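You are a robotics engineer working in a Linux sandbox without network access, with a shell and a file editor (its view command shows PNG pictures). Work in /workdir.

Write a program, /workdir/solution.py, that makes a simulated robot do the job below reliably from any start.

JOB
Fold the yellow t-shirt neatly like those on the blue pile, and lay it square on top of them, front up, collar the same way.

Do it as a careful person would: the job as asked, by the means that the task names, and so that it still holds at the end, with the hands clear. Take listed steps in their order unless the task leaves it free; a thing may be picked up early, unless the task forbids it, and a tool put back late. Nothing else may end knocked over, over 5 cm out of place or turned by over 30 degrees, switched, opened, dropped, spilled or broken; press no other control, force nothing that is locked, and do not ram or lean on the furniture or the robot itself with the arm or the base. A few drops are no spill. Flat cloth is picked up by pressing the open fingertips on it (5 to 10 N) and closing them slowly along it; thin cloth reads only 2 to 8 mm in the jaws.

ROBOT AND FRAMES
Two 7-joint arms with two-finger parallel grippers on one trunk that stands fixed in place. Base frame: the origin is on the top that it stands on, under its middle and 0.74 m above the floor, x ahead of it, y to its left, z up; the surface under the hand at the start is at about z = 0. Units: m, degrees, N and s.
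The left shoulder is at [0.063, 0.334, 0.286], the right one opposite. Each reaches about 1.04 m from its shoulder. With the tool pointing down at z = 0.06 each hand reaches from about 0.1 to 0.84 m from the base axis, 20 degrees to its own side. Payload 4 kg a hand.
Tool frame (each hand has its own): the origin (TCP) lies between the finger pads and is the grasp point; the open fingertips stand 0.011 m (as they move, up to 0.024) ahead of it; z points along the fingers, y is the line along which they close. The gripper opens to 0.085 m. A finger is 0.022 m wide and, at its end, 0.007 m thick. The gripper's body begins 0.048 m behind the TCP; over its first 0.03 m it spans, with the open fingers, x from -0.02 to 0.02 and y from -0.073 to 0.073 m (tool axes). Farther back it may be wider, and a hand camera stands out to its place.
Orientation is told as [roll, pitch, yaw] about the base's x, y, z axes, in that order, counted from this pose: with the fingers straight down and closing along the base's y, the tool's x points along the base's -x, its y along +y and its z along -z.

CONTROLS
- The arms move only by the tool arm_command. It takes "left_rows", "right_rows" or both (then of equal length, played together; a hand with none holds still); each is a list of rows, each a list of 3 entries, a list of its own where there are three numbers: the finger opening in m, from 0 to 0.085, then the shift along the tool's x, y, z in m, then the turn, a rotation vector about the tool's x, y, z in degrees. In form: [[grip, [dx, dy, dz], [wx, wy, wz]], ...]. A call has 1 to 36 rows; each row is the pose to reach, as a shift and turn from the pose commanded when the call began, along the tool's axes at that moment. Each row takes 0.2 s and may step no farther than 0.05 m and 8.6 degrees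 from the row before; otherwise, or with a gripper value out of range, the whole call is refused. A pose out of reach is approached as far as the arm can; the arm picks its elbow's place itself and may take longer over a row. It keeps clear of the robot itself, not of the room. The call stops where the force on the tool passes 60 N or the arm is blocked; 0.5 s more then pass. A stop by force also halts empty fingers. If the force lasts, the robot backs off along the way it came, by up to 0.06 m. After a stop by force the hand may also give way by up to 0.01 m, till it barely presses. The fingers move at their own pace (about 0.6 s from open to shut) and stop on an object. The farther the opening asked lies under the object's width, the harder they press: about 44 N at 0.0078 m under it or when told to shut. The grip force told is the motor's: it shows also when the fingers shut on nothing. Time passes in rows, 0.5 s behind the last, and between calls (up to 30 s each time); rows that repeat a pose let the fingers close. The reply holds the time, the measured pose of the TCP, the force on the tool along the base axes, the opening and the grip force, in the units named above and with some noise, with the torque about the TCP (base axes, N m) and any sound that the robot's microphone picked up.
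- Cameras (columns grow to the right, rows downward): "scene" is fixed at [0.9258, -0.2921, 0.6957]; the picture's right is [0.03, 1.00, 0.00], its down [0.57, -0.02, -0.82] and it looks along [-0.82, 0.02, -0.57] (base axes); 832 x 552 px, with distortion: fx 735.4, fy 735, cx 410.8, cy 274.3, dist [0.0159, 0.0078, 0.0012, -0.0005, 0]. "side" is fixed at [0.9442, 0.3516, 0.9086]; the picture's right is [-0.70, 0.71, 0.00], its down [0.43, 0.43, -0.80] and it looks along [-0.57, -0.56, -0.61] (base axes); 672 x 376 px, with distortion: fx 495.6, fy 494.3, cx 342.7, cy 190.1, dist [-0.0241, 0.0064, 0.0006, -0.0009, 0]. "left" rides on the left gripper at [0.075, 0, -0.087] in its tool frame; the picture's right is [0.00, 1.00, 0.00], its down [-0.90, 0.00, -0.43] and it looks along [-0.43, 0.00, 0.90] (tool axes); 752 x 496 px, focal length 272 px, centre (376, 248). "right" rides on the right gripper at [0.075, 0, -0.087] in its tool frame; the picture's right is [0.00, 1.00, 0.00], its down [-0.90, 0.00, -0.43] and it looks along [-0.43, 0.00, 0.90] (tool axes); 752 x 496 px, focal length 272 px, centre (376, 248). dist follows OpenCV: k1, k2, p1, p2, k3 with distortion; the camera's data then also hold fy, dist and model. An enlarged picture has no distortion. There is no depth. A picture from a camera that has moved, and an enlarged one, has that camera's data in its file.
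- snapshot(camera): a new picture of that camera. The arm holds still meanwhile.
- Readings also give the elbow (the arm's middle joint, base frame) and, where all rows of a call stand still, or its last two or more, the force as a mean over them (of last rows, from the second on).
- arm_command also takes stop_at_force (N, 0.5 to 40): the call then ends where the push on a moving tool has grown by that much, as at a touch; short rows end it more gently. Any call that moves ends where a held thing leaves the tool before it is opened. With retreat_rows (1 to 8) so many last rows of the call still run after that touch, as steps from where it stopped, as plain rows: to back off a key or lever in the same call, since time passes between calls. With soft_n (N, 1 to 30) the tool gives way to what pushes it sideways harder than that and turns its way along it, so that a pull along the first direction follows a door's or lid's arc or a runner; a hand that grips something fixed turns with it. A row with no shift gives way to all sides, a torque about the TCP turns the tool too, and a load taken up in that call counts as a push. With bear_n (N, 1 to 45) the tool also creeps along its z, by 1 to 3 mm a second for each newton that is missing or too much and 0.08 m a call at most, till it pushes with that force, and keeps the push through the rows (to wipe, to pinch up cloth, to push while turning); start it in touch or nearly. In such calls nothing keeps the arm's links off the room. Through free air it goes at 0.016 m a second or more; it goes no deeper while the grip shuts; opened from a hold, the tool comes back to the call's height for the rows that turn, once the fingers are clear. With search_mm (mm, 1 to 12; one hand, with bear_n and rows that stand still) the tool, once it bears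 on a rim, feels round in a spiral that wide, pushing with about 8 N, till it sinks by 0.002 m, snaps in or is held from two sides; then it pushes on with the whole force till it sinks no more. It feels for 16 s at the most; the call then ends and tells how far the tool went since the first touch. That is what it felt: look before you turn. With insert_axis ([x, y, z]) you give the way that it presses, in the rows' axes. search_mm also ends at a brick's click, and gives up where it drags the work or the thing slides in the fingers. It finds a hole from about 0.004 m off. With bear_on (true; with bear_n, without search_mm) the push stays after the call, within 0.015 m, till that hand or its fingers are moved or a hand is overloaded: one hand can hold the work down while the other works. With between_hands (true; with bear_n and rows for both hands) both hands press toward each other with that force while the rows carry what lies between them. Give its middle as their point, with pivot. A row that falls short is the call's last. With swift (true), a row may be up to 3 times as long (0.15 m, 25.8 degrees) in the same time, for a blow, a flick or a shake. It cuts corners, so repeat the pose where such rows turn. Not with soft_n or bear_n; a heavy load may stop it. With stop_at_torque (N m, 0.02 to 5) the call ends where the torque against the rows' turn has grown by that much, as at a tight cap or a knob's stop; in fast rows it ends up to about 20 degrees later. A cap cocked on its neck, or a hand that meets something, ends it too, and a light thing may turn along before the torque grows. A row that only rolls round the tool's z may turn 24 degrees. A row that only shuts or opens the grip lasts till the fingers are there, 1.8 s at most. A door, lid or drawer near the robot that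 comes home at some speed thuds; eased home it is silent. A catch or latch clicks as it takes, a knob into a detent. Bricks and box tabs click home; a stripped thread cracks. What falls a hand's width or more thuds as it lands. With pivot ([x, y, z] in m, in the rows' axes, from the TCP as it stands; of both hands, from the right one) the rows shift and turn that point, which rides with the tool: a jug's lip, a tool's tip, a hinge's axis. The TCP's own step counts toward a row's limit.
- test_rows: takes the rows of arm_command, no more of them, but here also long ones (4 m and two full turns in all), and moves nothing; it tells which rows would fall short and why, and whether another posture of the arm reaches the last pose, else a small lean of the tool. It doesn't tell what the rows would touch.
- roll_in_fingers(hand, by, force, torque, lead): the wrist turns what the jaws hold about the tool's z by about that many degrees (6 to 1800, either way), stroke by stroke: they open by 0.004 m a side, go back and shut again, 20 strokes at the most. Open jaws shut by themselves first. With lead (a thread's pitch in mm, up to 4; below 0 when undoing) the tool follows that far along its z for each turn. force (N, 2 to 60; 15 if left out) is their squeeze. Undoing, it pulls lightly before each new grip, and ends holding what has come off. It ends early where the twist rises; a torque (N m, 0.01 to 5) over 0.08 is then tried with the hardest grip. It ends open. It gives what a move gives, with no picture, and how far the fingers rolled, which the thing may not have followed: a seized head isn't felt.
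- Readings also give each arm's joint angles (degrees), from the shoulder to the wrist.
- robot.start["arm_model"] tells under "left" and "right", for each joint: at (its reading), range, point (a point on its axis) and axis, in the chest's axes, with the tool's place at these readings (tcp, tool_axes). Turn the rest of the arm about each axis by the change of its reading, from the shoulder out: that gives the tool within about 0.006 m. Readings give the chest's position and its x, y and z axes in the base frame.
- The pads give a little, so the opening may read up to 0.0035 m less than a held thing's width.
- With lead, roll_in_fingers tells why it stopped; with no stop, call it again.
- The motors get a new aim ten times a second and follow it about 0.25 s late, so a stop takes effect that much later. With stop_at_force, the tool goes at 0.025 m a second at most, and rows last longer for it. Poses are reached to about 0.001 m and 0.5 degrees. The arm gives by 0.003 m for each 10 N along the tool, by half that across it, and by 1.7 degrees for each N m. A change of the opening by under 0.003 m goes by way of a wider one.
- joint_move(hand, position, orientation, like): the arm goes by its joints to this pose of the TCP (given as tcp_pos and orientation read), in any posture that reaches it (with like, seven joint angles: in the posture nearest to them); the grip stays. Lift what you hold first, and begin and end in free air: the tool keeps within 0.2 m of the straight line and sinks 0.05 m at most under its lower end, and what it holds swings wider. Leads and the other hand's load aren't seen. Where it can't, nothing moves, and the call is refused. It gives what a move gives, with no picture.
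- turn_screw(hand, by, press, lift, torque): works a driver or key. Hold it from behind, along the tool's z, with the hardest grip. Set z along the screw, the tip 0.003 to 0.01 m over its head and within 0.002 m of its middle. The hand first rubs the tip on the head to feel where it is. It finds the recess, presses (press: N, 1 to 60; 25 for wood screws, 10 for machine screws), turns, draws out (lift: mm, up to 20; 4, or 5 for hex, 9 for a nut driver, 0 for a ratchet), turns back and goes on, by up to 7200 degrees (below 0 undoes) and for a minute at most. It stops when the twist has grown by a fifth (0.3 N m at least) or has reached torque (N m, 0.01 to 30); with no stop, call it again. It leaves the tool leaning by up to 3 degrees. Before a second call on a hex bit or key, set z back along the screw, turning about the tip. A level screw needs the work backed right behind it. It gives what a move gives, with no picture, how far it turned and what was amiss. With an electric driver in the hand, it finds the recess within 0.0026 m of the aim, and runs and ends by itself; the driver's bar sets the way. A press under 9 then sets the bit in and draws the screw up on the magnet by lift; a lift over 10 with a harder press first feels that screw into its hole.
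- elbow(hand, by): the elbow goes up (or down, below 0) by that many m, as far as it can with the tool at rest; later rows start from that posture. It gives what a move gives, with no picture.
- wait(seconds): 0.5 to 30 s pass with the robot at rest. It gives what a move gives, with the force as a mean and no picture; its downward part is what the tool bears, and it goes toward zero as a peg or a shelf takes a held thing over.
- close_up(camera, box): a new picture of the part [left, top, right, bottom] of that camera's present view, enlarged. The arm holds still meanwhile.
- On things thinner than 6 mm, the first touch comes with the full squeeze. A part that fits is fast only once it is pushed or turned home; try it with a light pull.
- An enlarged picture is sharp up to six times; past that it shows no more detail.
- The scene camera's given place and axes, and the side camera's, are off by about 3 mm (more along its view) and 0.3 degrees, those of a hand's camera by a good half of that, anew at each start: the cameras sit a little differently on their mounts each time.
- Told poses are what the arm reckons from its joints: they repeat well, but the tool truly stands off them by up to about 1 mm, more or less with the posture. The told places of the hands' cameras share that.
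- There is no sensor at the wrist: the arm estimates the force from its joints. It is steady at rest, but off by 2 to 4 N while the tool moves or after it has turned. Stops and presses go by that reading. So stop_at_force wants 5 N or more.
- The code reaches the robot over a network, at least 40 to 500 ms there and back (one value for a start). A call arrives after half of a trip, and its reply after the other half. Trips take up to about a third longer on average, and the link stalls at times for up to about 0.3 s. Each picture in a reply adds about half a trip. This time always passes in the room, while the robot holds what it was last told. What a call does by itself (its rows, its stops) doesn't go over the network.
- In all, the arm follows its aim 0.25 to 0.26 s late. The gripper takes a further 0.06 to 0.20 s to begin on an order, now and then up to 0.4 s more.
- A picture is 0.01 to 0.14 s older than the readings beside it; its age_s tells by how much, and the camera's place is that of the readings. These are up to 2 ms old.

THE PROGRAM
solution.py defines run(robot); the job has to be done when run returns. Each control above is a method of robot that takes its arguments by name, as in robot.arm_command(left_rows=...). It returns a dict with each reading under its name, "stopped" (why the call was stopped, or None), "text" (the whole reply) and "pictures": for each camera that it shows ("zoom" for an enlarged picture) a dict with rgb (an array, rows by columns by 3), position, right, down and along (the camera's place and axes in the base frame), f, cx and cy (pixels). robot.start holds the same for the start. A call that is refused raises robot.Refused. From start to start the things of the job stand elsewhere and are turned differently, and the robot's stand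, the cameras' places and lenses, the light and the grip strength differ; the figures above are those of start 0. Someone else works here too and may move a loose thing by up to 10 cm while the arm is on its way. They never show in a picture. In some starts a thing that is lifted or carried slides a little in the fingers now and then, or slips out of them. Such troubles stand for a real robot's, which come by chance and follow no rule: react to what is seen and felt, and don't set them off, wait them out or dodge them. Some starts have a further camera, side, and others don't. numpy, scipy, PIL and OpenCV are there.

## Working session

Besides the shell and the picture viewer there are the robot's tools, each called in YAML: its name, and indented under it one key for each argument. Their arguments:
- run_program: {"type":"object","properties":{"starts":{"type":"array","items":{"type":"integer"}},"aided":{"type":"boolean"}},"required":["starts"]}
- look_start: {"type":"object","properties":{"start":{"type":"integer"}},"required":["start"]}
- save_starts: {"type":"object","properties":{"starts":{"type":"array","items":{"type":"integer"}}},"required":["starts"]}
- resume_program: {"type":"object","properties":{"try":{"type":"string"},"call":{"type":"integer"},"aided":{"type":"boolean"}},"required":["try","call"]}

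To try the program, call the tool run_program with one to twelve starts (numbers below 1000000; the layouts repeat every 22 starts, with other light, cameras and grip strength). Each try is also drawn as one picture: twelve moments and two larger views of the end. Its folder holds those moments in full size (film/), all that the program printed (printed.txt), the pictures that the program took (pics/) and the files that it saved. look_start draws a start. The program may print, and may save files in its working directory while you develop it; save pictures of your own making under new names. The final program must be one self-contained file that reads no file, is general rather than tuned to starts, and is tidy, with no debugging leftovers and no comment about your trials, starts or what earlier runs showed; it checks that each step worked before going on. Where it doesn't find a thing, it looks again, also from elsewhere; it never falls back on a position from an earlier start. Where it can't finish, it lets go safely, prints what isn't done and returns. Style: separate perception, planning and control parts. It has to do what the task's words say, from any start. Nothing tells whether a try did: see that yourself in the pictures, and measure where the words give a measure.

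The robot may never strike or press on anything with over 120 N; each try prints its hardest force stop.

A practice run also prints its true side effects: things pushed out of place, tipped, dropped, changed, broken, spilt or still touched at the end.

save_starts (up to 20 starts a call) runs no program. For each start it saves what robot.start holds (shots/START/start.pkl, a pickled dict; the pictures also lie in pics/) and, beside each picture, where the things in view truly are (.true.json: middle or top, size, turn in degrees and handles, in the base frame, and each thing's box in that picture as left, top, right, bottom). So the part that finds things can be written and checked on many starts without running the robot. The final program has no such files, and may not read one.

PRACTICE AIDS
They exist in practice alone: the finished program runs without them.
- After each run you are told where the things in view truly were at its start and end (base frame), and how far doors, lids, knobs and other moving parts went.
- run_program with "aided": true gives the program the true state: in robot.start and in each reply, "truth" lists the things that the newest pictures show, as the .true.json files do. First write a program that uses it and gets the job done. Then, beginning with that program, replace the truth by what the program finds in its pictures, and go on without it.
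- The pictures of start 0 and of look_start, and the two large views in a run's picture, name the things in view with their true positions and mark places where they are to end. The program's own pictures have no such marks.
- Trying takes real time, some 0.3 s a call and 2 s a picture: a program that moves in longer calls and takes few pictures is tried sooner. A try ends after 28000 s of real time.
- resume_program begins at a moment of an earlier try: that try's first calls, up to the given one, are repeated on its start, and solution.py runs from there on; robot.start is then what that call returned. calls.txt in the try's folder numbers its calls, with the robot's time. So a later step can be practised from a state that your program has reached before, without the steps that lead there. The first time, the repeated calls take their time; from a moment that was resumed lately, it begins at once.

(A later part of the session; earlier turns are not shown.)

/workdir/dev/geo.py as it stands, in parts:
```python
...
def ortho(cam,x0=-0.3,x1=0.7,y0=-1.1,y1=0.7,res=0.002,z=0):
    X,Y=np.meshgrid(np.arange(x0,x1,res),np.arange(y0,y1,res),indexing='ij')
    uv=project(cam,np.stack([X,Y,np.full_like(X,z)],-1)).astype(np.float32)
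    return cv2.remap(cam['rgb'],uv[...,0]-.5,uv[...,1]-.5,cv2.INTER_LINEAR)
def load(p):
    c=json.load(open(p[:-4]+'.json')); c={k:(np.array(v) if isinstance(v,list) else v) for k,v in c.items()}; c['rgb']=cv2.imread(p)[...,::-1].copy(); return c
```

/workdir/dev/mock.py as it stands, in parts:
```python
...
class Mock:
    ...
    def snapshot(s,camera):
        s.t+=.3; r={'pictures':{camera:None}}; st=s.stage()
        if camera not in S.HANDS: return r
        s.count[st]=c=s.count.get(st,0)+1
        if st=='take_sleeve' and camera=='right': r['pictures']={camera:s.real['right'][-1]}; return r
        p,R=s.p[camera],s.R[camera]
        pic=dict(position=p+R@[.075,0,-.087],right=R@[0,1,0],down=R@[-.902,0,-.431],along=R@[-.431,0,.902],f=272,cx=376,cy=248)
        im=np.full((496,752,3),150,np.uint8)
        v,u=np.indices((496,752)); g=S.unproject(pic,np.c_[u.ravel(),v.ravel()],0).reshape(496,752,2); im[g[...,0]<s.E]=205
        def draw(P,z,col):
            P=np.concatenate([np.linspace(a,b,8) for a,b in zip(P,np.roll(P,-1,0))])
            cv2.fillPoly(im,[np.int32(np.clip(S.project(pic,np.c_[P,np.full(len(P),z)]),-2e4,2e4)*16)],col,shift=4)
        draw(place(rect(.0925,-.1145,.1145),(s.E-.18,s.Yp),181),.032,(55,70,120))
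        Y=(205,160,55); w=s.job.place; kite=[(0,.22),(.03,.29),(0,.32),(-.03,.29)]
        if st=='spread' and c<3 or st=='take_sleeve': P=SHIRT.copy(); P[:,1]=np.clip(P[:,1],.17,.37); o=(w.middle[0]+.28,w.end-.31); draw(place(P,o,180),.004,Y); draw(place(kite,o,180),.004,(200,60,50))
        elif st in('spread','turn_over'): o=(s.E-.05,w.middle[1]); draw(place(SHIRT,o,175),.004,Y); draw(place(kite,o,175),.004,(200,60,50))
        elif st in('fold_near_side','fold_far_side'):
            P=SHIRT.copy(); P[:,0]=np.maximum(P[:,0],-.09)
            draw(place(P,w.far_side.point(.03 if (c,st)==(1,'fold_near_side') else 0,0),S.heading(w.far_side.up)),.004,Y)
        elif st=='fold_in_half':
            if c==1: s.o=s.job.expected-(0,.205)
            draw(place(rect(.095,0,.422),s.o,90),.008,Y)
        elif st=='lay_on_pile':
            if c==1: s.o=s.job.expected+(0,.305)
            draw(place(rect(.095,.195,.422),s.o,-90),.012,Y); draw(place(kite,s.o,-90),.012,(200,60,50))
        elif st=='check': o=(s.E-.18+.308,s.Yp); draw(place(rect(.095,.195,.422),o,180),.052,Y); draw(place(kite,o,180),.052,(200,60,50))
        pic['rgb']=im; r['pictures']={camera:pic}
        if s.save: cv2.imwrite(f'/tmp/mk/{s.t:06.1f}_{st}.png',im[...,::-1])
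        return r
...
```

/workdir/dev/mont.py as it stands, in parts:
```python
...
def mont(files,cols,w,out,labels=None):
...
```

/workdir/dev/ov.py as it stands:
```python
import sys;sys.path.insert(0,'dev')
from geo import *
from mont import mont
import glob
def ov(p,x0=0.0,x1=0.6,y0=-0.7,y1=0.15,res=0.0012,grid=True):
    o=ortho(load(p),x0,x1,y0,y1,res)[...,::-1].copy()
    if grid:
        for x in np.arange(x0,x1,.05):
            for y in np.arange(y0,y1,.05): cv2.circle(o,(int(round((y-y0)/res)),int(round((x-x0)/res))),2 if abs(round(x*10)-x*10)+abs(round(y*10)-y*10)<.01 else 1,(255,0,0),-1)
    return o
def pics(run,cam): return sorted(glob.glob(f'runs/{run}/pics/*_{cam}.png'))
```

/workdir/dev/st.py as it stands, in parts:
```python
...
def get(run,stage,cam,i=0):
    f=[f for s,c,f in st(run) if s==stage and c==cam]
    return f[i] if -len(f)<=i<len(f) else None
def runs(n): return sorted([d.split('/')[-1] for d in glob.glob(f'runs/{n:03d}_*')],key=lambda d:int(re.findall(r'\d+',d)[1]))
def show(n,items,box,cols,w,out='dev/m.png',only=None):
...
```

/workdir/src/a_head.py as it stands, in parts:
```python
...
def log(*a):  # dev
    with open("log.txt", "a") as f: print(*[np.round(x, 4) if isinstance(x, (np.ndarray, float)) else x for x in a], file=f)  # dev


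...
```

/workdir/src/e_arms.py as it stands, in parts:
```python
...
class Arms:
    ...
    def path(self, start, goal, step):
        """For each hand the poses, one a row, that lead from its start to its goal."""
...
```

```bash
cd /workdir; tail -22 log.txt | cut -c1-220
```

```text
[work/fold_in_half/pinch rows 6] t=93.8 wall=37
    l [ 0.251 -0.074  0.027] yaw 180 [  9. -10.] F [0.0, 0.0, 0.0] gap 0.008 0.1 q [ 68  38   0 120  24  11 -91] err 0.0000
    r [ 0.399 -0.074  0.027] yaw 180 [ -9. -10.] F [0.0, 0.0, 0.0] gap 0.008 0.0 q [ 38  46   0  96   3  51 -41] err 0.0000
[work/fold_in_half/carry rows 12] t=96.9 wall=37
    l [ 0.249 -0.072  0.192] yaw 180 [ 9. -4.] F [0.0, 0.0, 0.0] gap 0.008 0.1 q [ 70  21   0 104  10  49 -76] err 0.0000
    r [ 0.401 -0.074  0.192] yaw 180 [-9. -0.] F [0.0, 0.0, 0.0] gap 0.008 0.0 q [ 33  28   0  93  -5  67 -31] err 0.0000
PIC fold_in_half scene
Traceback (most recent call last):
  File "/workdir/solution.py", line 1235, in run
    try: return job.work()  # dev
                ~~~~~~~~^^
  File "/workdir/solution.py", line 1205, in work
    steps[index]()
    ~~~~~~~~~~~~^^
  File "/workdir/solution.py", line 1169, in fold_in_half
    self.arms.picture("scene")  # dev
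    ~~~~~~~~~~~~~~~~~^^^^^^^^^
  File "/workdir/solution.py", line 858, in picture
    return {**reply["pictures"][hand], "shut": hand in HANDS and self.poses[hand].grip == SHUT}
           ^^^^^^^^^^^^^^^^^^^^^^^^^^^^^^^^^^^^^^^^^^^^^^^^^^^^^^^^^^^^^^^^^^^^^^^^^^^^^^^^^^^^
TypeError: 'NoneType' object is not a mapping
```

```bash
cd /workdir; sed -i "s/{camera:None}/{camera:{}}/" dev/mock.py; python3 dev/mock.py 2>&1 | cut -c1-250
```

```text
Done: the shirt lies folded on the pile.
0 t=120 {('fold_in_half', 'arms'): 0.023, ('lay_on_pile', 'arms'): 0.025}
Done: the shirt lies folded on the pile.
1 t=120 {('fold_in_half', 'arms'): 0.025, ('lay_on_pile', 'arms'): 0.024}
Done: the shirt lies folded on the pile.
3 t=124 {('fold_in_half', 'arms'): 0.025, ('lay_on_pile', 'arms'): 0.024}
Done: the shirt lies folded on the pile.
4 t=122 {('fold_in_half', 'arms'): 0.025, ('lay_on_pile', 'arms'): 0.019}
  6 fold_in_half IK left row 3 [ 0.25 -0.29  0.16] [ 71.  35.   0. 103. -43.   5. -30.] 0.000
Done: the shirt lies folded on the pile.
6 t=120 {('fold_in_half', 'arms'): 0.027, ('lay_on_pile', 'arms'): 0.024}
Done: the shirt lies folded on the pile.
7 t=124 {('fold_in_half', 'arms'): 0.024, ('lay_on_pile', 'arms'): 0.022}
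Done: the shirt lies folded on the pile.
9 t=124 {('fold_in_half', 'arms'): 0.025, ('lay_on_pile', 'arms'): 0.025}
Done: the shirt lies folded on the pile.
16 t=123 {('fold_in_half', 'arms'): 0.024, ('lay_on_pile', 'arms'): 0.018}
Done: the shirt lies folded on the pile.
17 t=123 {('fold_in_half', 'arms'): 0.024, ('lay_on_pile', 'arms'): 0.012}
Done: the shirt lies folded on the pile.
18 t=124 {('fold_in_half', 'arms'): 0.025, ('lay_on_pile', 'arms'): 0.025}
  20 fold_in_half IK left row 3 [ 0.25 -0.29  0.16] [ 71.  35.   0. 103. -43.   5. -30.] 0.000
Done: the shirt lies folded on the pile.
20 t=120 {('fold_near_side', 'arms'): 0.028, ('fold_in_half', 'arms'): 0.029, ('lay_on_pile', 'arms'): 0.022}
Done: the shirt lies folded on the pile.
21 t=123 {('fold_in_half', 'arms'): 0.025, ('lay_on_pile', 'arms'): 0.023}
```

run_program:
  starts: [66,67,69,70,72,73,75,77,82,83,84,86]

```text
start 66: the program ran to its end; ended at 142 s after 66 calls; force stops 0; side effects: none; picture: runs/012_start66/film.png
truly, at the start (base frame, m): yellow t-shirt middle [0.286, -0.252, 0.035], its own corners (two of the hem, then the upper outer ends) [[0.33, -0.236, 0.003], [0.288, -0.239, 0.001], [0.225, -0.192, 0.001], [0.328, -0.347, 0.001]], the middle of its top edge [0.237, -0.278, 0.007], 21% lying open; folded blue t-shirt middle [0.339, 0.125, 0.031], turned 91.0 degrees; folded blue t-shirt middle [0.34, 0.133, 0.01], turned 89.0 degrees
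truly, at the end (base frame, m): yellow t-shirt middle [0.352, 0.126, 0.053], its own corners (two of the hem, then the upper outer ends) [[0.289, 0.084, 0.05], [0.305, 0.151, 0.05], [0.275, 0.092, 0.053], [0.282, 0.128, 0.047]], the middle of its top edge [0.228, 0.124, 0.037], 32% lying open; folded blue t-shirt middle [0.348, 0.125, 0.031], turned 91.0 degrees; folded blue t-shirt middle [0.348, 0.133, 0.01], turned 89.0 degrees
Done: the shirt lies folded on the pile.

start 67: the program ran to its end; ended at 115 s after 54 calls; force stops 1, the hardest at 60 N; side effects: none; picture: runs/012_start67/film.png
truly, at the start (base frame, m): yellow t-shirt middle [0.3, -0.295, 0.035], its own corners (two of the hem, then the upper outer ends) [[0.346, -0.298, 0.003], [0.307, -0.284, 0.001], [0.269, -0.215, 0.001], [0.3, -0.4, 0.001]], the middle of its top edge [0.245, -0.299, 0.007], 21% lying open; folded blue t-shirt middle [0.289, 0.125, 0.031], turned 91.0 degrees; folded blue t-shirt middle [0.29, 0.133, 0.01], turned 89.0 degrees
truly, at the end (base frame, m): yellow t-shirt middle [0.332, -0.259, 0.01], its own corners (two of the hem, then the upper outer ends) [[0.366, -0.469, 0.02], [0.304, -0.469, 0.006], [0.366, -0.107, 0.008], [0.286, -0.143, 0.022]], the middle of its top edge [0.323, -0.087, 0.002], 43% lying open; folded blue t-shirt middle [0.289, 0.125, 0.031], turned 91.0 degrees; folded blue t-shirt middle [0.29, 0.133, 0.01], turned 89.0 degrees
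Setback in fold_in_half: a move ended early (stopped in row 7 (right hand): the force on the tool passed its limit at 60 N (the readings are from after the stop) (hand on the other arm); the commanded pose is now the measured one).

start 69: the program ran to its end; ended at 148 s after 74 calls; force stops 0; side effects: none; picture: runs/012_start69/film.png
truly, at the start (base frame, m): yellow t-shirt middle [0.292, -0.099, 0.035], its own corners (two of the hem, then the upper outer ends) [[0.334, -0.079, 0.003], [0.293, -0.086, 0.001], [0.225, -0.046, 0.001], [0.344, -0.19, 0.001]], the middle of its top edge [0.246, -0.13, 0.007], 21% lying open
truly, at the end (base frame, m): yellow t-shirt middle [0.297, 0.274, 0.053], its own corners (two of the hem, then the upper outer ends) [[0.217, 0.234, 0.052], [0.208, 0.292, 0.048], [0.227, 0.25, 0.056], [0.251, 0.241, 0.055]], the middle of its top edge [0.186, 0.265, 0.043], 29% lying open; folded blue t-shirt middle [0.291, 0.275, 0.031], turned 91.0 degrees; folded blue t-shirt middle [0.292, 0.284, 0.01], turned 89.0 degrees
Done: the shirt lies folded on the pile.

start 70: the program ran to its end; ended at 104 s after 44 calls; force stops 0; side effects: none; picture: runs/012_start70/film.png
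truly, at the start (base frame, m): yellow t-shirt middle [0.26, -0.254, 0.035], its own corners (two of the hem, then the upper outer ends) [[0.305, -0.243, 0.003], [0.263, -0.241, 0.001], [0.205, -0.188, 0.001], [0.292, -0.353, 0.001]], the middle of its top edge [0.209, -0.275, 0.007], 21% lying open; folded blue t-shirt middle [0.239, 0.075, 0.031], turned 91.0 degrees; folded blue t-shirt middle [0.24, 0.083, 0.01], turned 89.0 degrees
truly, at the end (base frame, m): yellow t-shirt middle [0.202, -0.271, 0.009], its own corners (two of the hem, then the upper outer ends) [[0.345, -0.459, 0.008], [0.183, -0.471, 0.025], [0.16, -0.207, 0.006], [0.415, -0.218, 0.008]], the middle of its top edge [0.177, -0.116, 0.002], 60% lying open; folded blue t-shirt middle [0.239, 0.075, 0.031], turned 91.0 degrees; folded blue t-shirt middle [0.24, 0.083, 0.01], turned 89.0 degrees
Setback in fold_far_side: the shirt does not lie flat.

start 72: the program ran to its end; ended at 162 s after 70 calls; force stops 0; side effects: none; picture: runs/012_start72/film.png
truly, at the start (base frame, m): yellow t-shirt middle [0.261, -0.32, 0.035], its own corners (two of the hem, then the upper outer ends) [[0.305, -0.334, 0.003], [0.27, -0.311, 0.001], [0.248, -0.236, 0.001], [0.238, -0.422, 0.001]], the middle of its top edge [0.206, -0.312, 0.007], 21% lying open; folded blue t-shirt middle [0.339, 0.025, 0.031], turned 91.0 degrees; folded blue t-shirt middle [0.34, 0.033, 0.01], turned 89.0 degrees
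truly, at the end (base frame, m): yellow t-shirt middle [0.34, 0.028, 0.053], its own corners (two of the hem, then the upper outer ends) [[0.257, -0.024, 0.051], [0.259, 0.055, 0.05], [0.273, -0.001, 0.057], [0.292, 0.006, 0.046]], the middle of its top edge [0.231, 0.025, 0.047], 28% lying open; folded blue t-shirt middle [0.342, 0.025, 0.031], turned 91.0 degrees; folded blue t-shirt middle [0.343, 0.034, 0.01], turned 88.0 degrees
Done: the shirt lies folded on the pile.

start 73: the program ran to its end; ended at 134 s after 68 calls; force stops 0; side effects: none; picture: runs/012_start73/film.png
truly, at the start (base frame, m): yellow t-shirt middle [0.324, -0.065, 0.035], its own corners (two of the hem, then the upper outer ends) [[0.368, -0.052, 0.003], [0.327, -0.052, 0.001], [0.267, 0.0, 0.001], [0.358, -0.163, 0.001]], the middle of its top edge [0.273, -0.087, 0.007], 21% lying open; folded blue t-shirt middle [0.339, 0.325, 0.031], turned 91.0 degrees; folded blue t-shirt middle [0.34, 0.334, 0.01], turned 89.0 degrees
truly, at the end (base frame, m): yellow t-shirt middle [0.342, 0.328, 0.054], its own corners (two of the hem, then the upper outer ends) [[0.254, 0.275, 0.051], [0.241, 0.35, 0.053], [0.309, 0.337, 0.055], [0.289, 0.333, 0.053]], the middle of its top edge [0.234, 0.335, 0.05], 30% lying open; folded blue t-shirt middle [0.341, 0.326, 0.031], turned 91.0 degrees; folded blue t-shirt middle [0.342, 0.334, 0.01], turned 89.0 degrees
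Done: the shirt lies folded on the pile.

start 75: the program ran to its end; ended at 143 s after 68 calls; force stops 0; side effects: none; picture: runs/012_start75/film.png
truly, at the start (base frame, m): yellow t-shirt middle [0.298, -0.066, 0.035], its own corners (two of the hem, then the upper outer ends) [[0.339, -0.044, 0.003], [0.298, -0.053, 0.001], [0.228, -0.017, 0.001], [0.355, -0.154, 0.001]], the middle of its top edge [0.254, -0.1, 0.006], 20% lying open; folded blue t-shirt middle [0.289, 0.275, 0.031], turned 91.0 degrees
truly, at the end (base frame, m): yellow t-shirt middle [0.293, 0.272, 0.054], its own corners (two of the hem, then the upper outer ends) [[0.206, 0.223, 0.051], [0.191, 0.279, 0.049], [0.261, 0.28, 0.061], [0.237, 0.259, 0.047]], the middle of its top edge [0.186, 0.284, 0.053], 28% lying open; folded blue t-shirt middle [0.293, 0.276, 0.031], turned 92.0 degrees; folded blue t-shirt middle [0.293, 0.283, 0.01], turned 90.0 degrees
Done: the shirt lies folded on the pile.

start 77: the program ran to its end; ended at 187 s after 76 calls; force stops 0; side effects: none; picture: runs/012_start77/film.png
truly, at the start (base frame, m): yellow t-shirt middle [0.322, -0.395, 0.035], its own corners (two of the hem, then the upper outer ends) [[0.368, -0.395, 0.003], [0.328, -0.383, 0.001], [0.286, -0.317, 0.001], [0.328, -0.499, 0.001]], the middle of its top edge [0.267, -0.402, 0.007], 21% lying open; folded blue t-shirt middle [0.339, 0.025, 0.031], turned 91.0 degrees; folded blue t-shirt middle [0.34, 0.034, 0.01], turned 89.0 degrees
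truly, at the end (base frame, m): yellow t-shirt middle [0.34, 0.033, 0.053], its own corners (two of the hem, then the upper outer ends) [[0.256, -0.051, 0.051], [0.261, 0.04, 0.057], [0.3, 0.047, 0.053], [0.289, -0.031, 0.048]], the middle of its top edge [0.235, 0.037, 0.043], 31% lying open; folded blue t-shirt middle [0.344, 0.025, 0.031], turned 91.0 degrees; folded blue t-shirt middle [0.344, 0.034, 0.01], turned 89.0 degrees
Done: the shirt lies folded on the pile.

start 82: the program ran to its end; ended at 149 s after 68 calls; force stops 0; side effects: none; picture: runs/012_start82/film.png
truly, at the start (base frame, m): yellow t-shirt middle [0.286, -0.278, 0.035], its own corners (two of the hem, then the upper outer ends) [[0.331, -0.268, 0.003], [0.29, -0.265, 0.001], [0.233, -0.211, 0.001], [0.316, -0.378, 0.001]], the middle of its top edge [0.234, -0.298, 0.007], 21% lying open; folded blue t-shirt middle [0.239, 0.125, 0.031], turned 91.0 degrees
truly, at the end (base frame, m): yellow t-shirt middle [0.246, 0.125, 0.055], its own corners (two of the hem, then the upper outer ends) [[0.149, 0.08, 0.051], [0.134, 0.174, 0.05], [0.235, 0.115, 0.049], [0.194, 0.096, 0.047]], the middle of its top edge [0.145, 0.141, 0.05], 27% lying open; folded blue t-shirt middle [0.239, 0.125, 0.031], turned 91.0 degrees; folded blue t-shirt middle [0.24, 0.133, 0.01], turned 89.0 degrees
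Done: the shirt lies folded on the pile.

start 83: the program ran to its end; ended at 139 s after 68 calls; force stops 0; side effects: none; picture: runs/012_start83/film.png
truly, at the start (base frame, m): yellow t-shirt middle [0.248, -0.251, 0.035], its own corners (two of the hem, then the upper outer ends) [[0.293, -0.239, 0.003], [0.251, -0.238, 0.001], [0.192, -0.186, 0.001], [0.281, -0.35, 0.001]], the middle of its top edge [0.197, -0.272, 0.007], 21% lying open
truly, at the end (base frame, m): yellow t-shirt middle [0.24, 0.17, 0.055], its own corners (two of the hem, then the upper outer ends) [[0.143, 0.131, 0.051], [0.133, 0.191, 0.055], [0.192, 0.134, 0.069], [0.193, 0.112, 0.053]], the middle of its top edge [0.136, 0.185, 0.054], 26% lying open; folded blue t-shirt middle [0.239, 0.175, 0.031], turned 91.0 degrees; folded blue t-shirt middle [0.24, 0.183, 0.01], turned 89.0 degrees
Done: the shirt lies folded on the pile.

start 84: the program ran to its end; ended at 160 s after 72 calls; force stops 0; side effects: none; picture: runs/012_start84/film.png
truly, at the start (base frame, m): yellow t-shirt middle [0.31, -0.055, 0.035], its own corners (two of the hem, then the upper outer ends) [[0.354, -0.041, 0.003], [0.313, -0.043, 0.001], [0.25, 0.006, 0.001], [0.351, -0.152, 0.001]], the middle of its top edge [0.261, -0.081, 0.007], 21% lying open
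truly, at the end (base frame, m): yellow t-shirt middle [0.294, 0.269, 0.053], its own corners (two of the hem, then the upper outer ends) [[0.214, 0.233, 0.052], [0.211, 0.291, 0.047], [0.229, 0.222, 0.057], [0.247, 0.259, 0.046]], the middle of its top edge [0.182, 0.259, 0.043], 29% lying open; folded blue t-shirt middle [0.29, 0.275, 0.031], turned 91.0 degrees; folded blue t-shirt middle [0.291, 0.284, 0.01], turned 88.0 degrees
Done: the shirt lies folded on the pile.

start 86: the program ran to its end; ended at 149 s after 72 calls; force stops 0; side effects: none; picture: runs/012_start86/film.png
truly, at the start (base frame, m): yellow t-shirt middle [0.308, -0.371, 0.035], its own corners (two of the hem, then the upper outer ends) [[0.354, -0.373, 0.003], [0.315, -0.36, 0.001], [0.275, -0.292, 0.001], [0.31, -0.475, 0.001]], the middle of its top edge [0.253, -0.376, 0.007], 21% lying open; folded blue t-shirt middle [0.289, 0.025, 0.031], turned 91.0 degrees; folded blue t-shirt middle [0.29, 0.033, 0.01], turned 89.0 degrees
truly, at the end (base frame, m): yellow t-shirt middle [0.292, 0.019, 0.053], its own corners (two of the hem, then the upper outer ends) [[0.2, -0.019, 0.052], [0.192, 0.058, 0.049], [0.238, -0.023, 0.063], [0.277, -0.062, 0.05]], the middle of its top edge [0.186, 0.001, 0.043], 30% lying open; folded blue t-shirt middle [0.292, 0.025, 0.031], turned 92.0 degrees; folded blue t-shirt middle [0.293, 0.033, 0.01], turned 89.0 degrees
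Done: the shirt lies folded on the pile.
```

```bash
cd /workdir; for r in runs/012_*; do echo $r; grep -h "^variant\|^strip\|^bundle\|^result\|^far end" $r/log.txt | sed 's/array//g; s/Box(centre=//; s/height=0.0)//' | python3 -c "
import sys,re
for l in sys.stdin: print('  ',re.sub(r'(\d\.\d{3})\d+',r'\1',l.rstrip()))"; done; python3 - <<'E'
import sys; sys.path.insert(0,'dev')
from st import *
ims=[];lab=[]
for r in runs(12):
    f=get(r,'check','left',-1)
    if not f: continue
    L=open(f'runs/{r}/log.txt').read(); s=eval(re.findall(r'STATE (.*)',L)[-1]); c=s['pile'][0]
    ims.append(ortho(load(f),c[0]-.17,c[0]+.17,c[1]-.15,c[1]+.15,.0008,.045)[...,::-1].copy()); lab.append(r[9:])
mont(ims,5,360,'dev/m.png',lab)
E
```

```text
runs/012_start66
   variant (0, (0.008, 0.04), 175)
   far end 0.027 0.428 0.428 14.6
   far end 0.027 0.428 0.428 14.72
   strip ([ 0.331, -0.29 ]), up=([-0.007,  1.   ]), length=0.416, width=0.187,  [ 0.011  0.003 -0.     0.003]
   bundle ([ 0.33 , -0.155]), up=([-0.009,  1.   ]), length=0.237, width=0.189,  [-0.001  0.009  0.001  0.002]
   result [0.004 0.003 0.017 0.013] ([0.346, 0.129]), up=([-1.   , -0.024]), length=0.231, width=0.208,  True
runs/012_start67
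   variant (0, (0.008, 0.04), 175)
   far end 0.012 0.416 0.416 14.12
   far end 0.013 0.418 0.418 14.24
   strip ([ 0.328, -0.28 ]), up=([-0.023,  1.   ]), length=0.386, width=0.163,  [0.011 0.009 0.023 0.002]
runs/012_start69
   variant (0, (0.008, 0.04), 175)
   far end 0.067 0.438 0.438 15.76
   far end 0.073 0.438 0.438 15.84
   strip ([ 0.334, -0.294]), up=([-0.036,  0.999]), length=0.419, width=0.181,  [0.011 0.003 0.003 0.   ]
   bundle ([ 0.328, -0.115]), up=([-0.058,  0.998]), length=0.219, width=0.179,  [0.    0.011 0.005 0.006]
   result [ 0.002 -0.006  0.008  0.009] ([0.295, 0.279]), up=([-1.   , -0.022]), length=0.216, width=0.198,  True
runs/012_start70
   variant (0, (0.008, 0.04), 175)
   far end -0.000 0.412 0.412 10.36
   far end -0.001 0.412 0.412 10.32
runs/012_start72
   variant (0, (0.008, 0.04), 175)
   far end -0.022 0.397 0.397 13.36
   far end 0.008 0.406 0.406 16.56
   far end 0.008 0.406 0.406 16.64
   strip ([ 0.33 , -0.364]), up=([-0.006,  1.   ]), length=0.415, width=0.182,  [0.01  0.005 0.003 0.003]
   bundle ([ 0.335, -0.237]), up=([0.028, 1.   ]), length=0.212, width=0.183,  [0.    0.014 0.006 0.002]
   result [ 0.013 -0.011  0.004  0.013] ([0.338, 0.028]), up=([-1.   ,  0.009]), length=0.215, width=0.198,  True
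runs/012_start73
   variant (0, (0.008, 0.04), 175)
   far end 0.031 0.430 0.430 14.76
   far end 0.030 0.430 0.430 14.72
   strip ([ 0.33 , -0.279]), up=([-0.012,  1.   ]), length=0.421, width=0.180,  [ 0.008  0.009  0.    -0.   ]
   bundle ([ 0.331, -0.109]), up=([0.03, 1.  ]), length=0.213, width=0.191,  [0.001 0.008 0.007 0.001]
   result [ 0.007 -0.01   0.009  0.021] ([0.342, 0.33 ]), up=([-1.   ,  0.022]), length=0.210, width=0.202,  True
runs/012_start75
   variant (0, (0.008, 0.04), 175)
   far end 0.071 0.429 0.429 14.72
   far end 0.070 0.429 0.429 14.84
   strip ([ 0.33 , -0.291]), up=([-0.012,  1.   ]), length=0.420, width=0.177,  [0.009 0.01  0.001 0.   ]
   bundle ([ 0.335, -0.112]), up=([0.031, 1.   ]), length=0.213, width=0.188,  [ 0.     0.006  0.001 -0.   ]
   result [ 0.009 -0.012  0.009  0.004] ([0.291, 0.275]), up=([-1.  , -0.02]), length=0.211, width=0.197,  True
runs/012_start77
   variant (0, (0.008, 0.04), 175)
   far end 0.007 0.393 0.393 7.32
   far end 0.007 0.408 0.408 9.24
   far end 0.008 0.408 0.408 9.48
   strip ([ 0.329, -0.325]), up=([-0.069,  0.998]), length=0.383, width=0.178,  [0.013 0.014 0.013 0.002]
   bundle ([ 0.324, -0.228]), up=([-0.047,  0.999]), length=0.207, width=0.200,  [0.    0.014 0.003 0.001]
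   result [ 0.009 -0.013  0.012  0.022] ([0.342, 0.028]), up=([-0.999, -0.041]), length=0.208, width=0.211,  True
runs/012_start82
   variant (0, (0.008, 0.04), 175)
   far end 0.064 0.426 0.426 13.32
   far end 0.063 0.426 0.426 13.32
   strip ([ 0.298, -0.277]), up=([-0.013,  1.   ]), length=0.417, width=0.171,  [0.008 0.001 0.005 0.005]
   bundle ([ 0.303, -0.122]), up=([0.022, 1.   ]), length=0.202, width=0.187,  [0.003 0.01  0.001 0.   ]
   result [-0.001 -0.005  0.003  0.018] ([0.25 , 0.124]), up=([-0.994,  0.108]), length=0.202, width=0.190,  True
runs/012_start83
   variant (0, (0.008, 0.04), 175)
   far end 0.080 0.436 0.436 13.2
   far end 0.080 0.436 0.436 13.36
   strip ([ 0.299, -0.29 ]), up=([-0.019,  1.   ]), length=0.420, width=0.165,  [0.009 0.003 0.005 0.002]
   bundle ([ 0.301, -0.102]), up=([0.053, 0.999]), length=0.198, width=0.175,  [-0.     0.001  0.003 -0.   ]
   result [ 0.006 -0.013  0.006  0.006] ([0.244, 0.174]), up=([-1.   ,  0.003]), length=0.207, width=0.183,  True
runs/012_start84
   variant (0, (0.008, 0.04), 175)
   far end 0.020 0.398 0.398 7.32
   far end 0.092 0.442 0.442 14.04
   far end 0.093 0.442 0.442 13.96
   strip ([ 0.333, -0.299]), up=([-0.027,  1.   ]), length=0.418, width=0.176,  [0.007 0.006 0.002 0.002]
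   bundle ([ 0.339, -0.126]), up=([-0.045,  0.999]), length=0.217, width=0.173,  [0.001 0.015 0.007 0.005]
   result [ 0.007 -0.005  0.015 -0.003] ([0.292, 0.269]), up=([-0.997, -0.075]), length=0.214, width=0.188,  True
runs/012_start86
   variant (0, (0.008, 0.04), 175)
   far end 0.083 0.445 0.445 15.96
   far end 0.083 0.445 0.445 16.08
   strip ([ 0.334, -0.355]), up=([-0.003,  1.   ]), length=0.420, width=0.179,  [0.007 0.006 0.001 0.002]
   bundle ([ 0.325, -0.237]), up=([-0.045,  0.999]), length=0.211, width=0.187,  [0.002 0.018 0.001 0.002]
   result [ 0.007 -0.007  0.02   0.003] ([0.287, 0.023]), up=([-0.997, -0.076]), length=0.211, width=0.203,  True
```

View /workdir/dev/m.png

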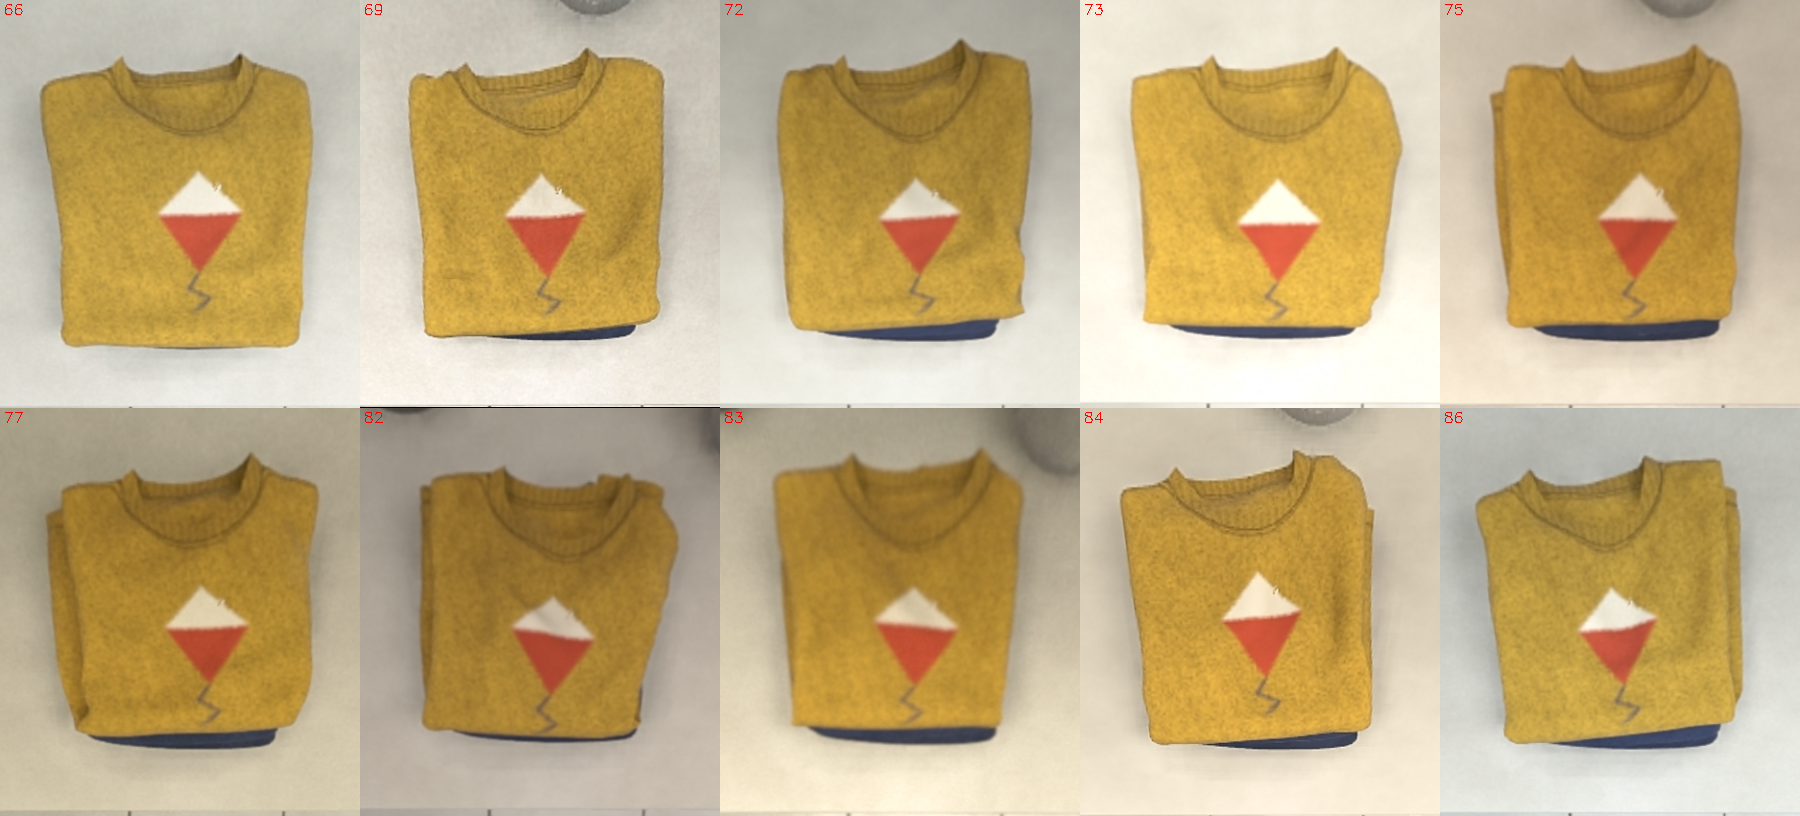

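View /workdir/runs/012_start72/film.png

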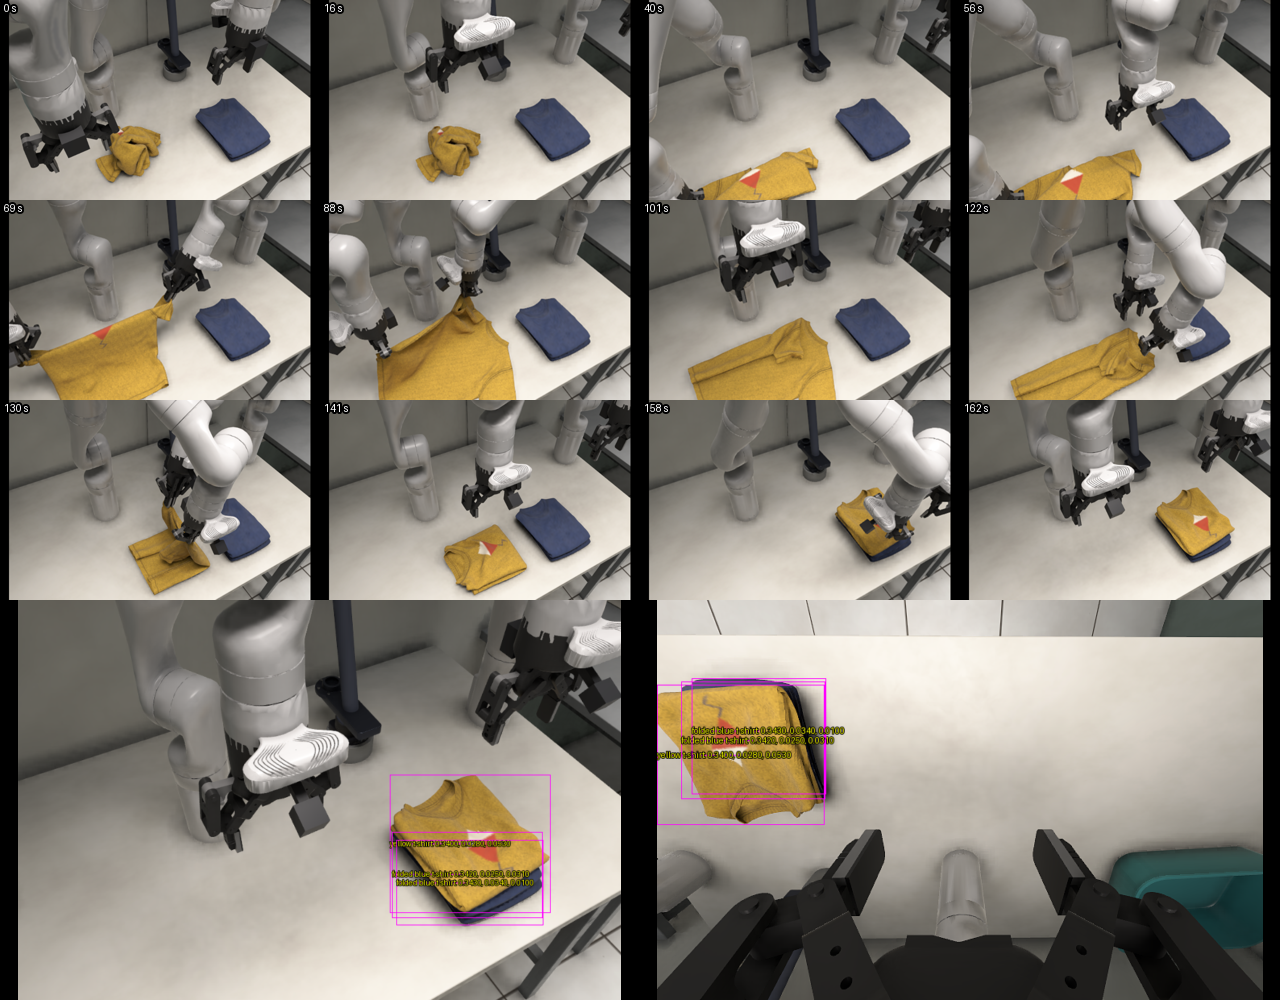

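```bash
cd /workdir; python3 - <<'E'
import sys; sys.path.insert(0,'dev')
from st import *
show(12,[('fold_far_side','right',0),('fold_in_half','right',0)],(0.06,0.54,-0.62,0.0),6,310)
import pickle
print([ (list(p['pictures']),p['pictures'].get('scene',{}).get('f')) for p in [pickle.load(open(f'shots/{n}/start.pkl','rb')) for n in range(3)]])
E
ls runs/012_start72/pics | head -5; grep -h "true\|^drag" runs/012_start{67,70,77}/log.txt | cut -c1-200
```

```text
[(['scene', 'right', 'left', 'side'], 735.4), (['scene', 'right', 'left', 'side'], 735.4), (['scene', 'right', 'left', 'side'], 735.4)]
000_left.json
000_left.png
000_right.json
000_right.png
000_scene.json
   true (Side(corner=array([ 0.339, -0.479]), up=array([0.056, 0.998]), out=array([ 0.998, -0.056])), 0.01996475288486027)
   true (Side(corner=array([ 0.341, -0.478]), up=array([0.049, 0.999]), out=array([ 0.999, -0.049])), 0.022625162930634657)
   true (Side(corner=array([ 0.354, -0.474]), up=array([0.031, 1.   ]), out=array([ 1.   , -0.031])), 0.024661096293402518)
   true (Side(corner=array([ 0.355, -0.474]), up=array([0.031, 1.   ]), out=array([ 1.   , -0.031])), 0.027137024866676684)
drag -0.0195
   true (Side(corner=array([ 0.342, -0.479]), up=array([0.051, 0.999]), out=array([ 0.999, -0.051])), 0.024012502637269173)
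   true (Side(corner=array([ 0.338, -0.466]), up=array([-0.022,  1.   ]), out=array([1.   , 0.022])), 0.05730447692309193)
   true (Side(corner=array([ 0.344, -0.455]), up=array([-0.207,  0.978]), out=array([0.978, 0.207])), -0.012733935239742145)
drag -0.0837
   true (Side(corner=array([ 0.345, -0.459]), up=array([-0.06 ,  0.998]), out=array([0.998, 0.06 ])), 0.0705512848328777)
   true (Side(corner=array([ 0.413, -0.513]), up=array([-0.054,  0.999]), out=array([0.999, 0.054])), 0.04182091517144765)
   true (Side(corner=array([ 0.407, -0.524]), up=array([-0.041,  0.999]), out=array([0.999, 0.041])), 0.019003152721754957)
   true (Side(corner=array([ 0.406, -0.526]), up=array([-0.029,  1.   ]), out=array([1.   , 0.029])), 0.01625755877604579)
drag -0.0404
   true (Side(corner=array([ 0.39 , -0.526]), up=array([0.019, 1.   ]), out=array([ 1.   , -0.019])), 0.019757489279458695)
```

View /workdir/dev/m.png

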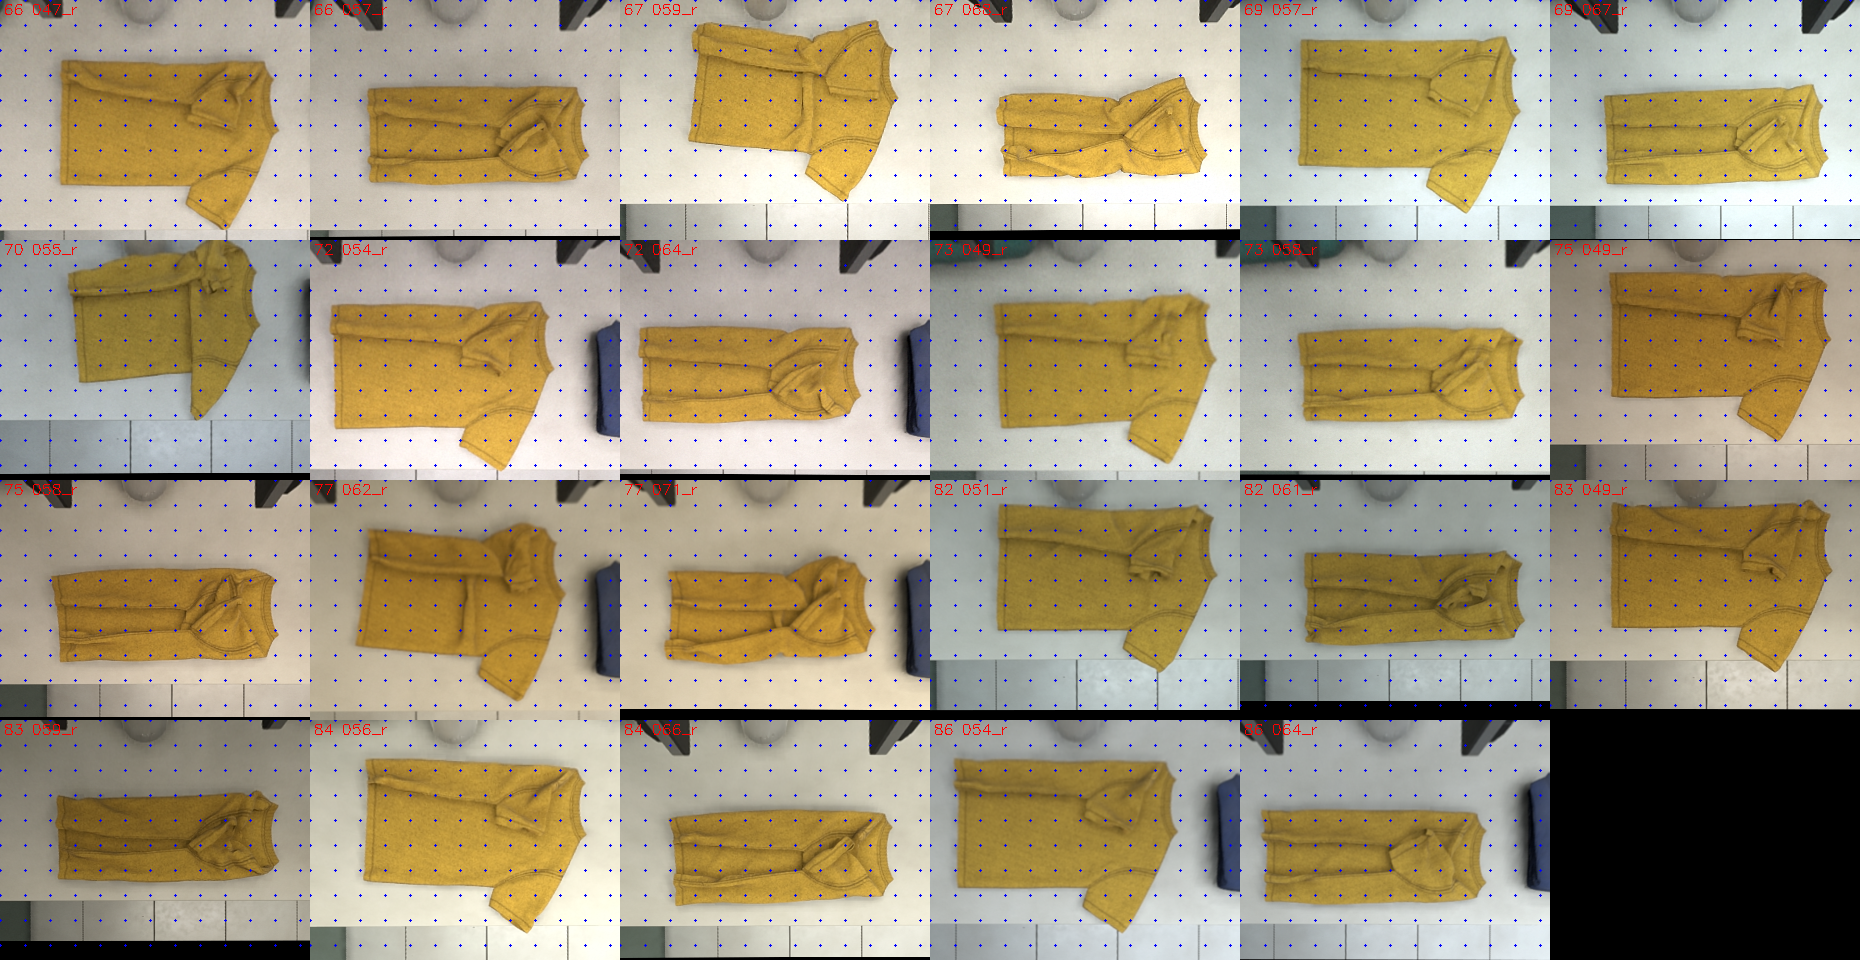

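```bash
cd /workdir; python3 - <<'E'
import sys; sys.path.insert(0,'dev')
from st import *
ims=[];lab=[]
for r in runs(12):
    L=open(f'runs/{r}/log.txt').read()
    m=re.search(r"pinch \{'left': Pinch\(point=array\(\[(.*?)\]\), out=(.*?), yaw=(.*?),",L); p=np.array(eval('['+m[1]+']')); o=np.radians(float(m[2])); o=np.array([np.cos(o),np.sin(o)])
    f=get(r,'spread','left',1); box=(p[0]-.08,p[0]+.1,p[1]-.14,p[1]+.06); res=.00066
    im=ov(f,*box,res=res,grid=False); P=lambda p:(int((p[1]-box[2])/res),int((p[0]-box[0])/res))
    cv2.line(im,P(p-.02*o),P(p+.02*o),(255,0,0),2)
    ims.append(im); lab.append(r[9:]+' '+' '.join(x[:6] for x in re.findall(r'true .*, (-?[\d.]+)[e\d-]*\)',L)[:4]))
    ims.append(cv2.imread(get(r,'fold_near_side','left',0))[:450,126:626]); lab.append(re.search(r'far cuff.*score=(.*)\)',L)[1][:5])
mont(ims,6,300,'dev/m.png',lab)
E
```

```text
(no output)
```

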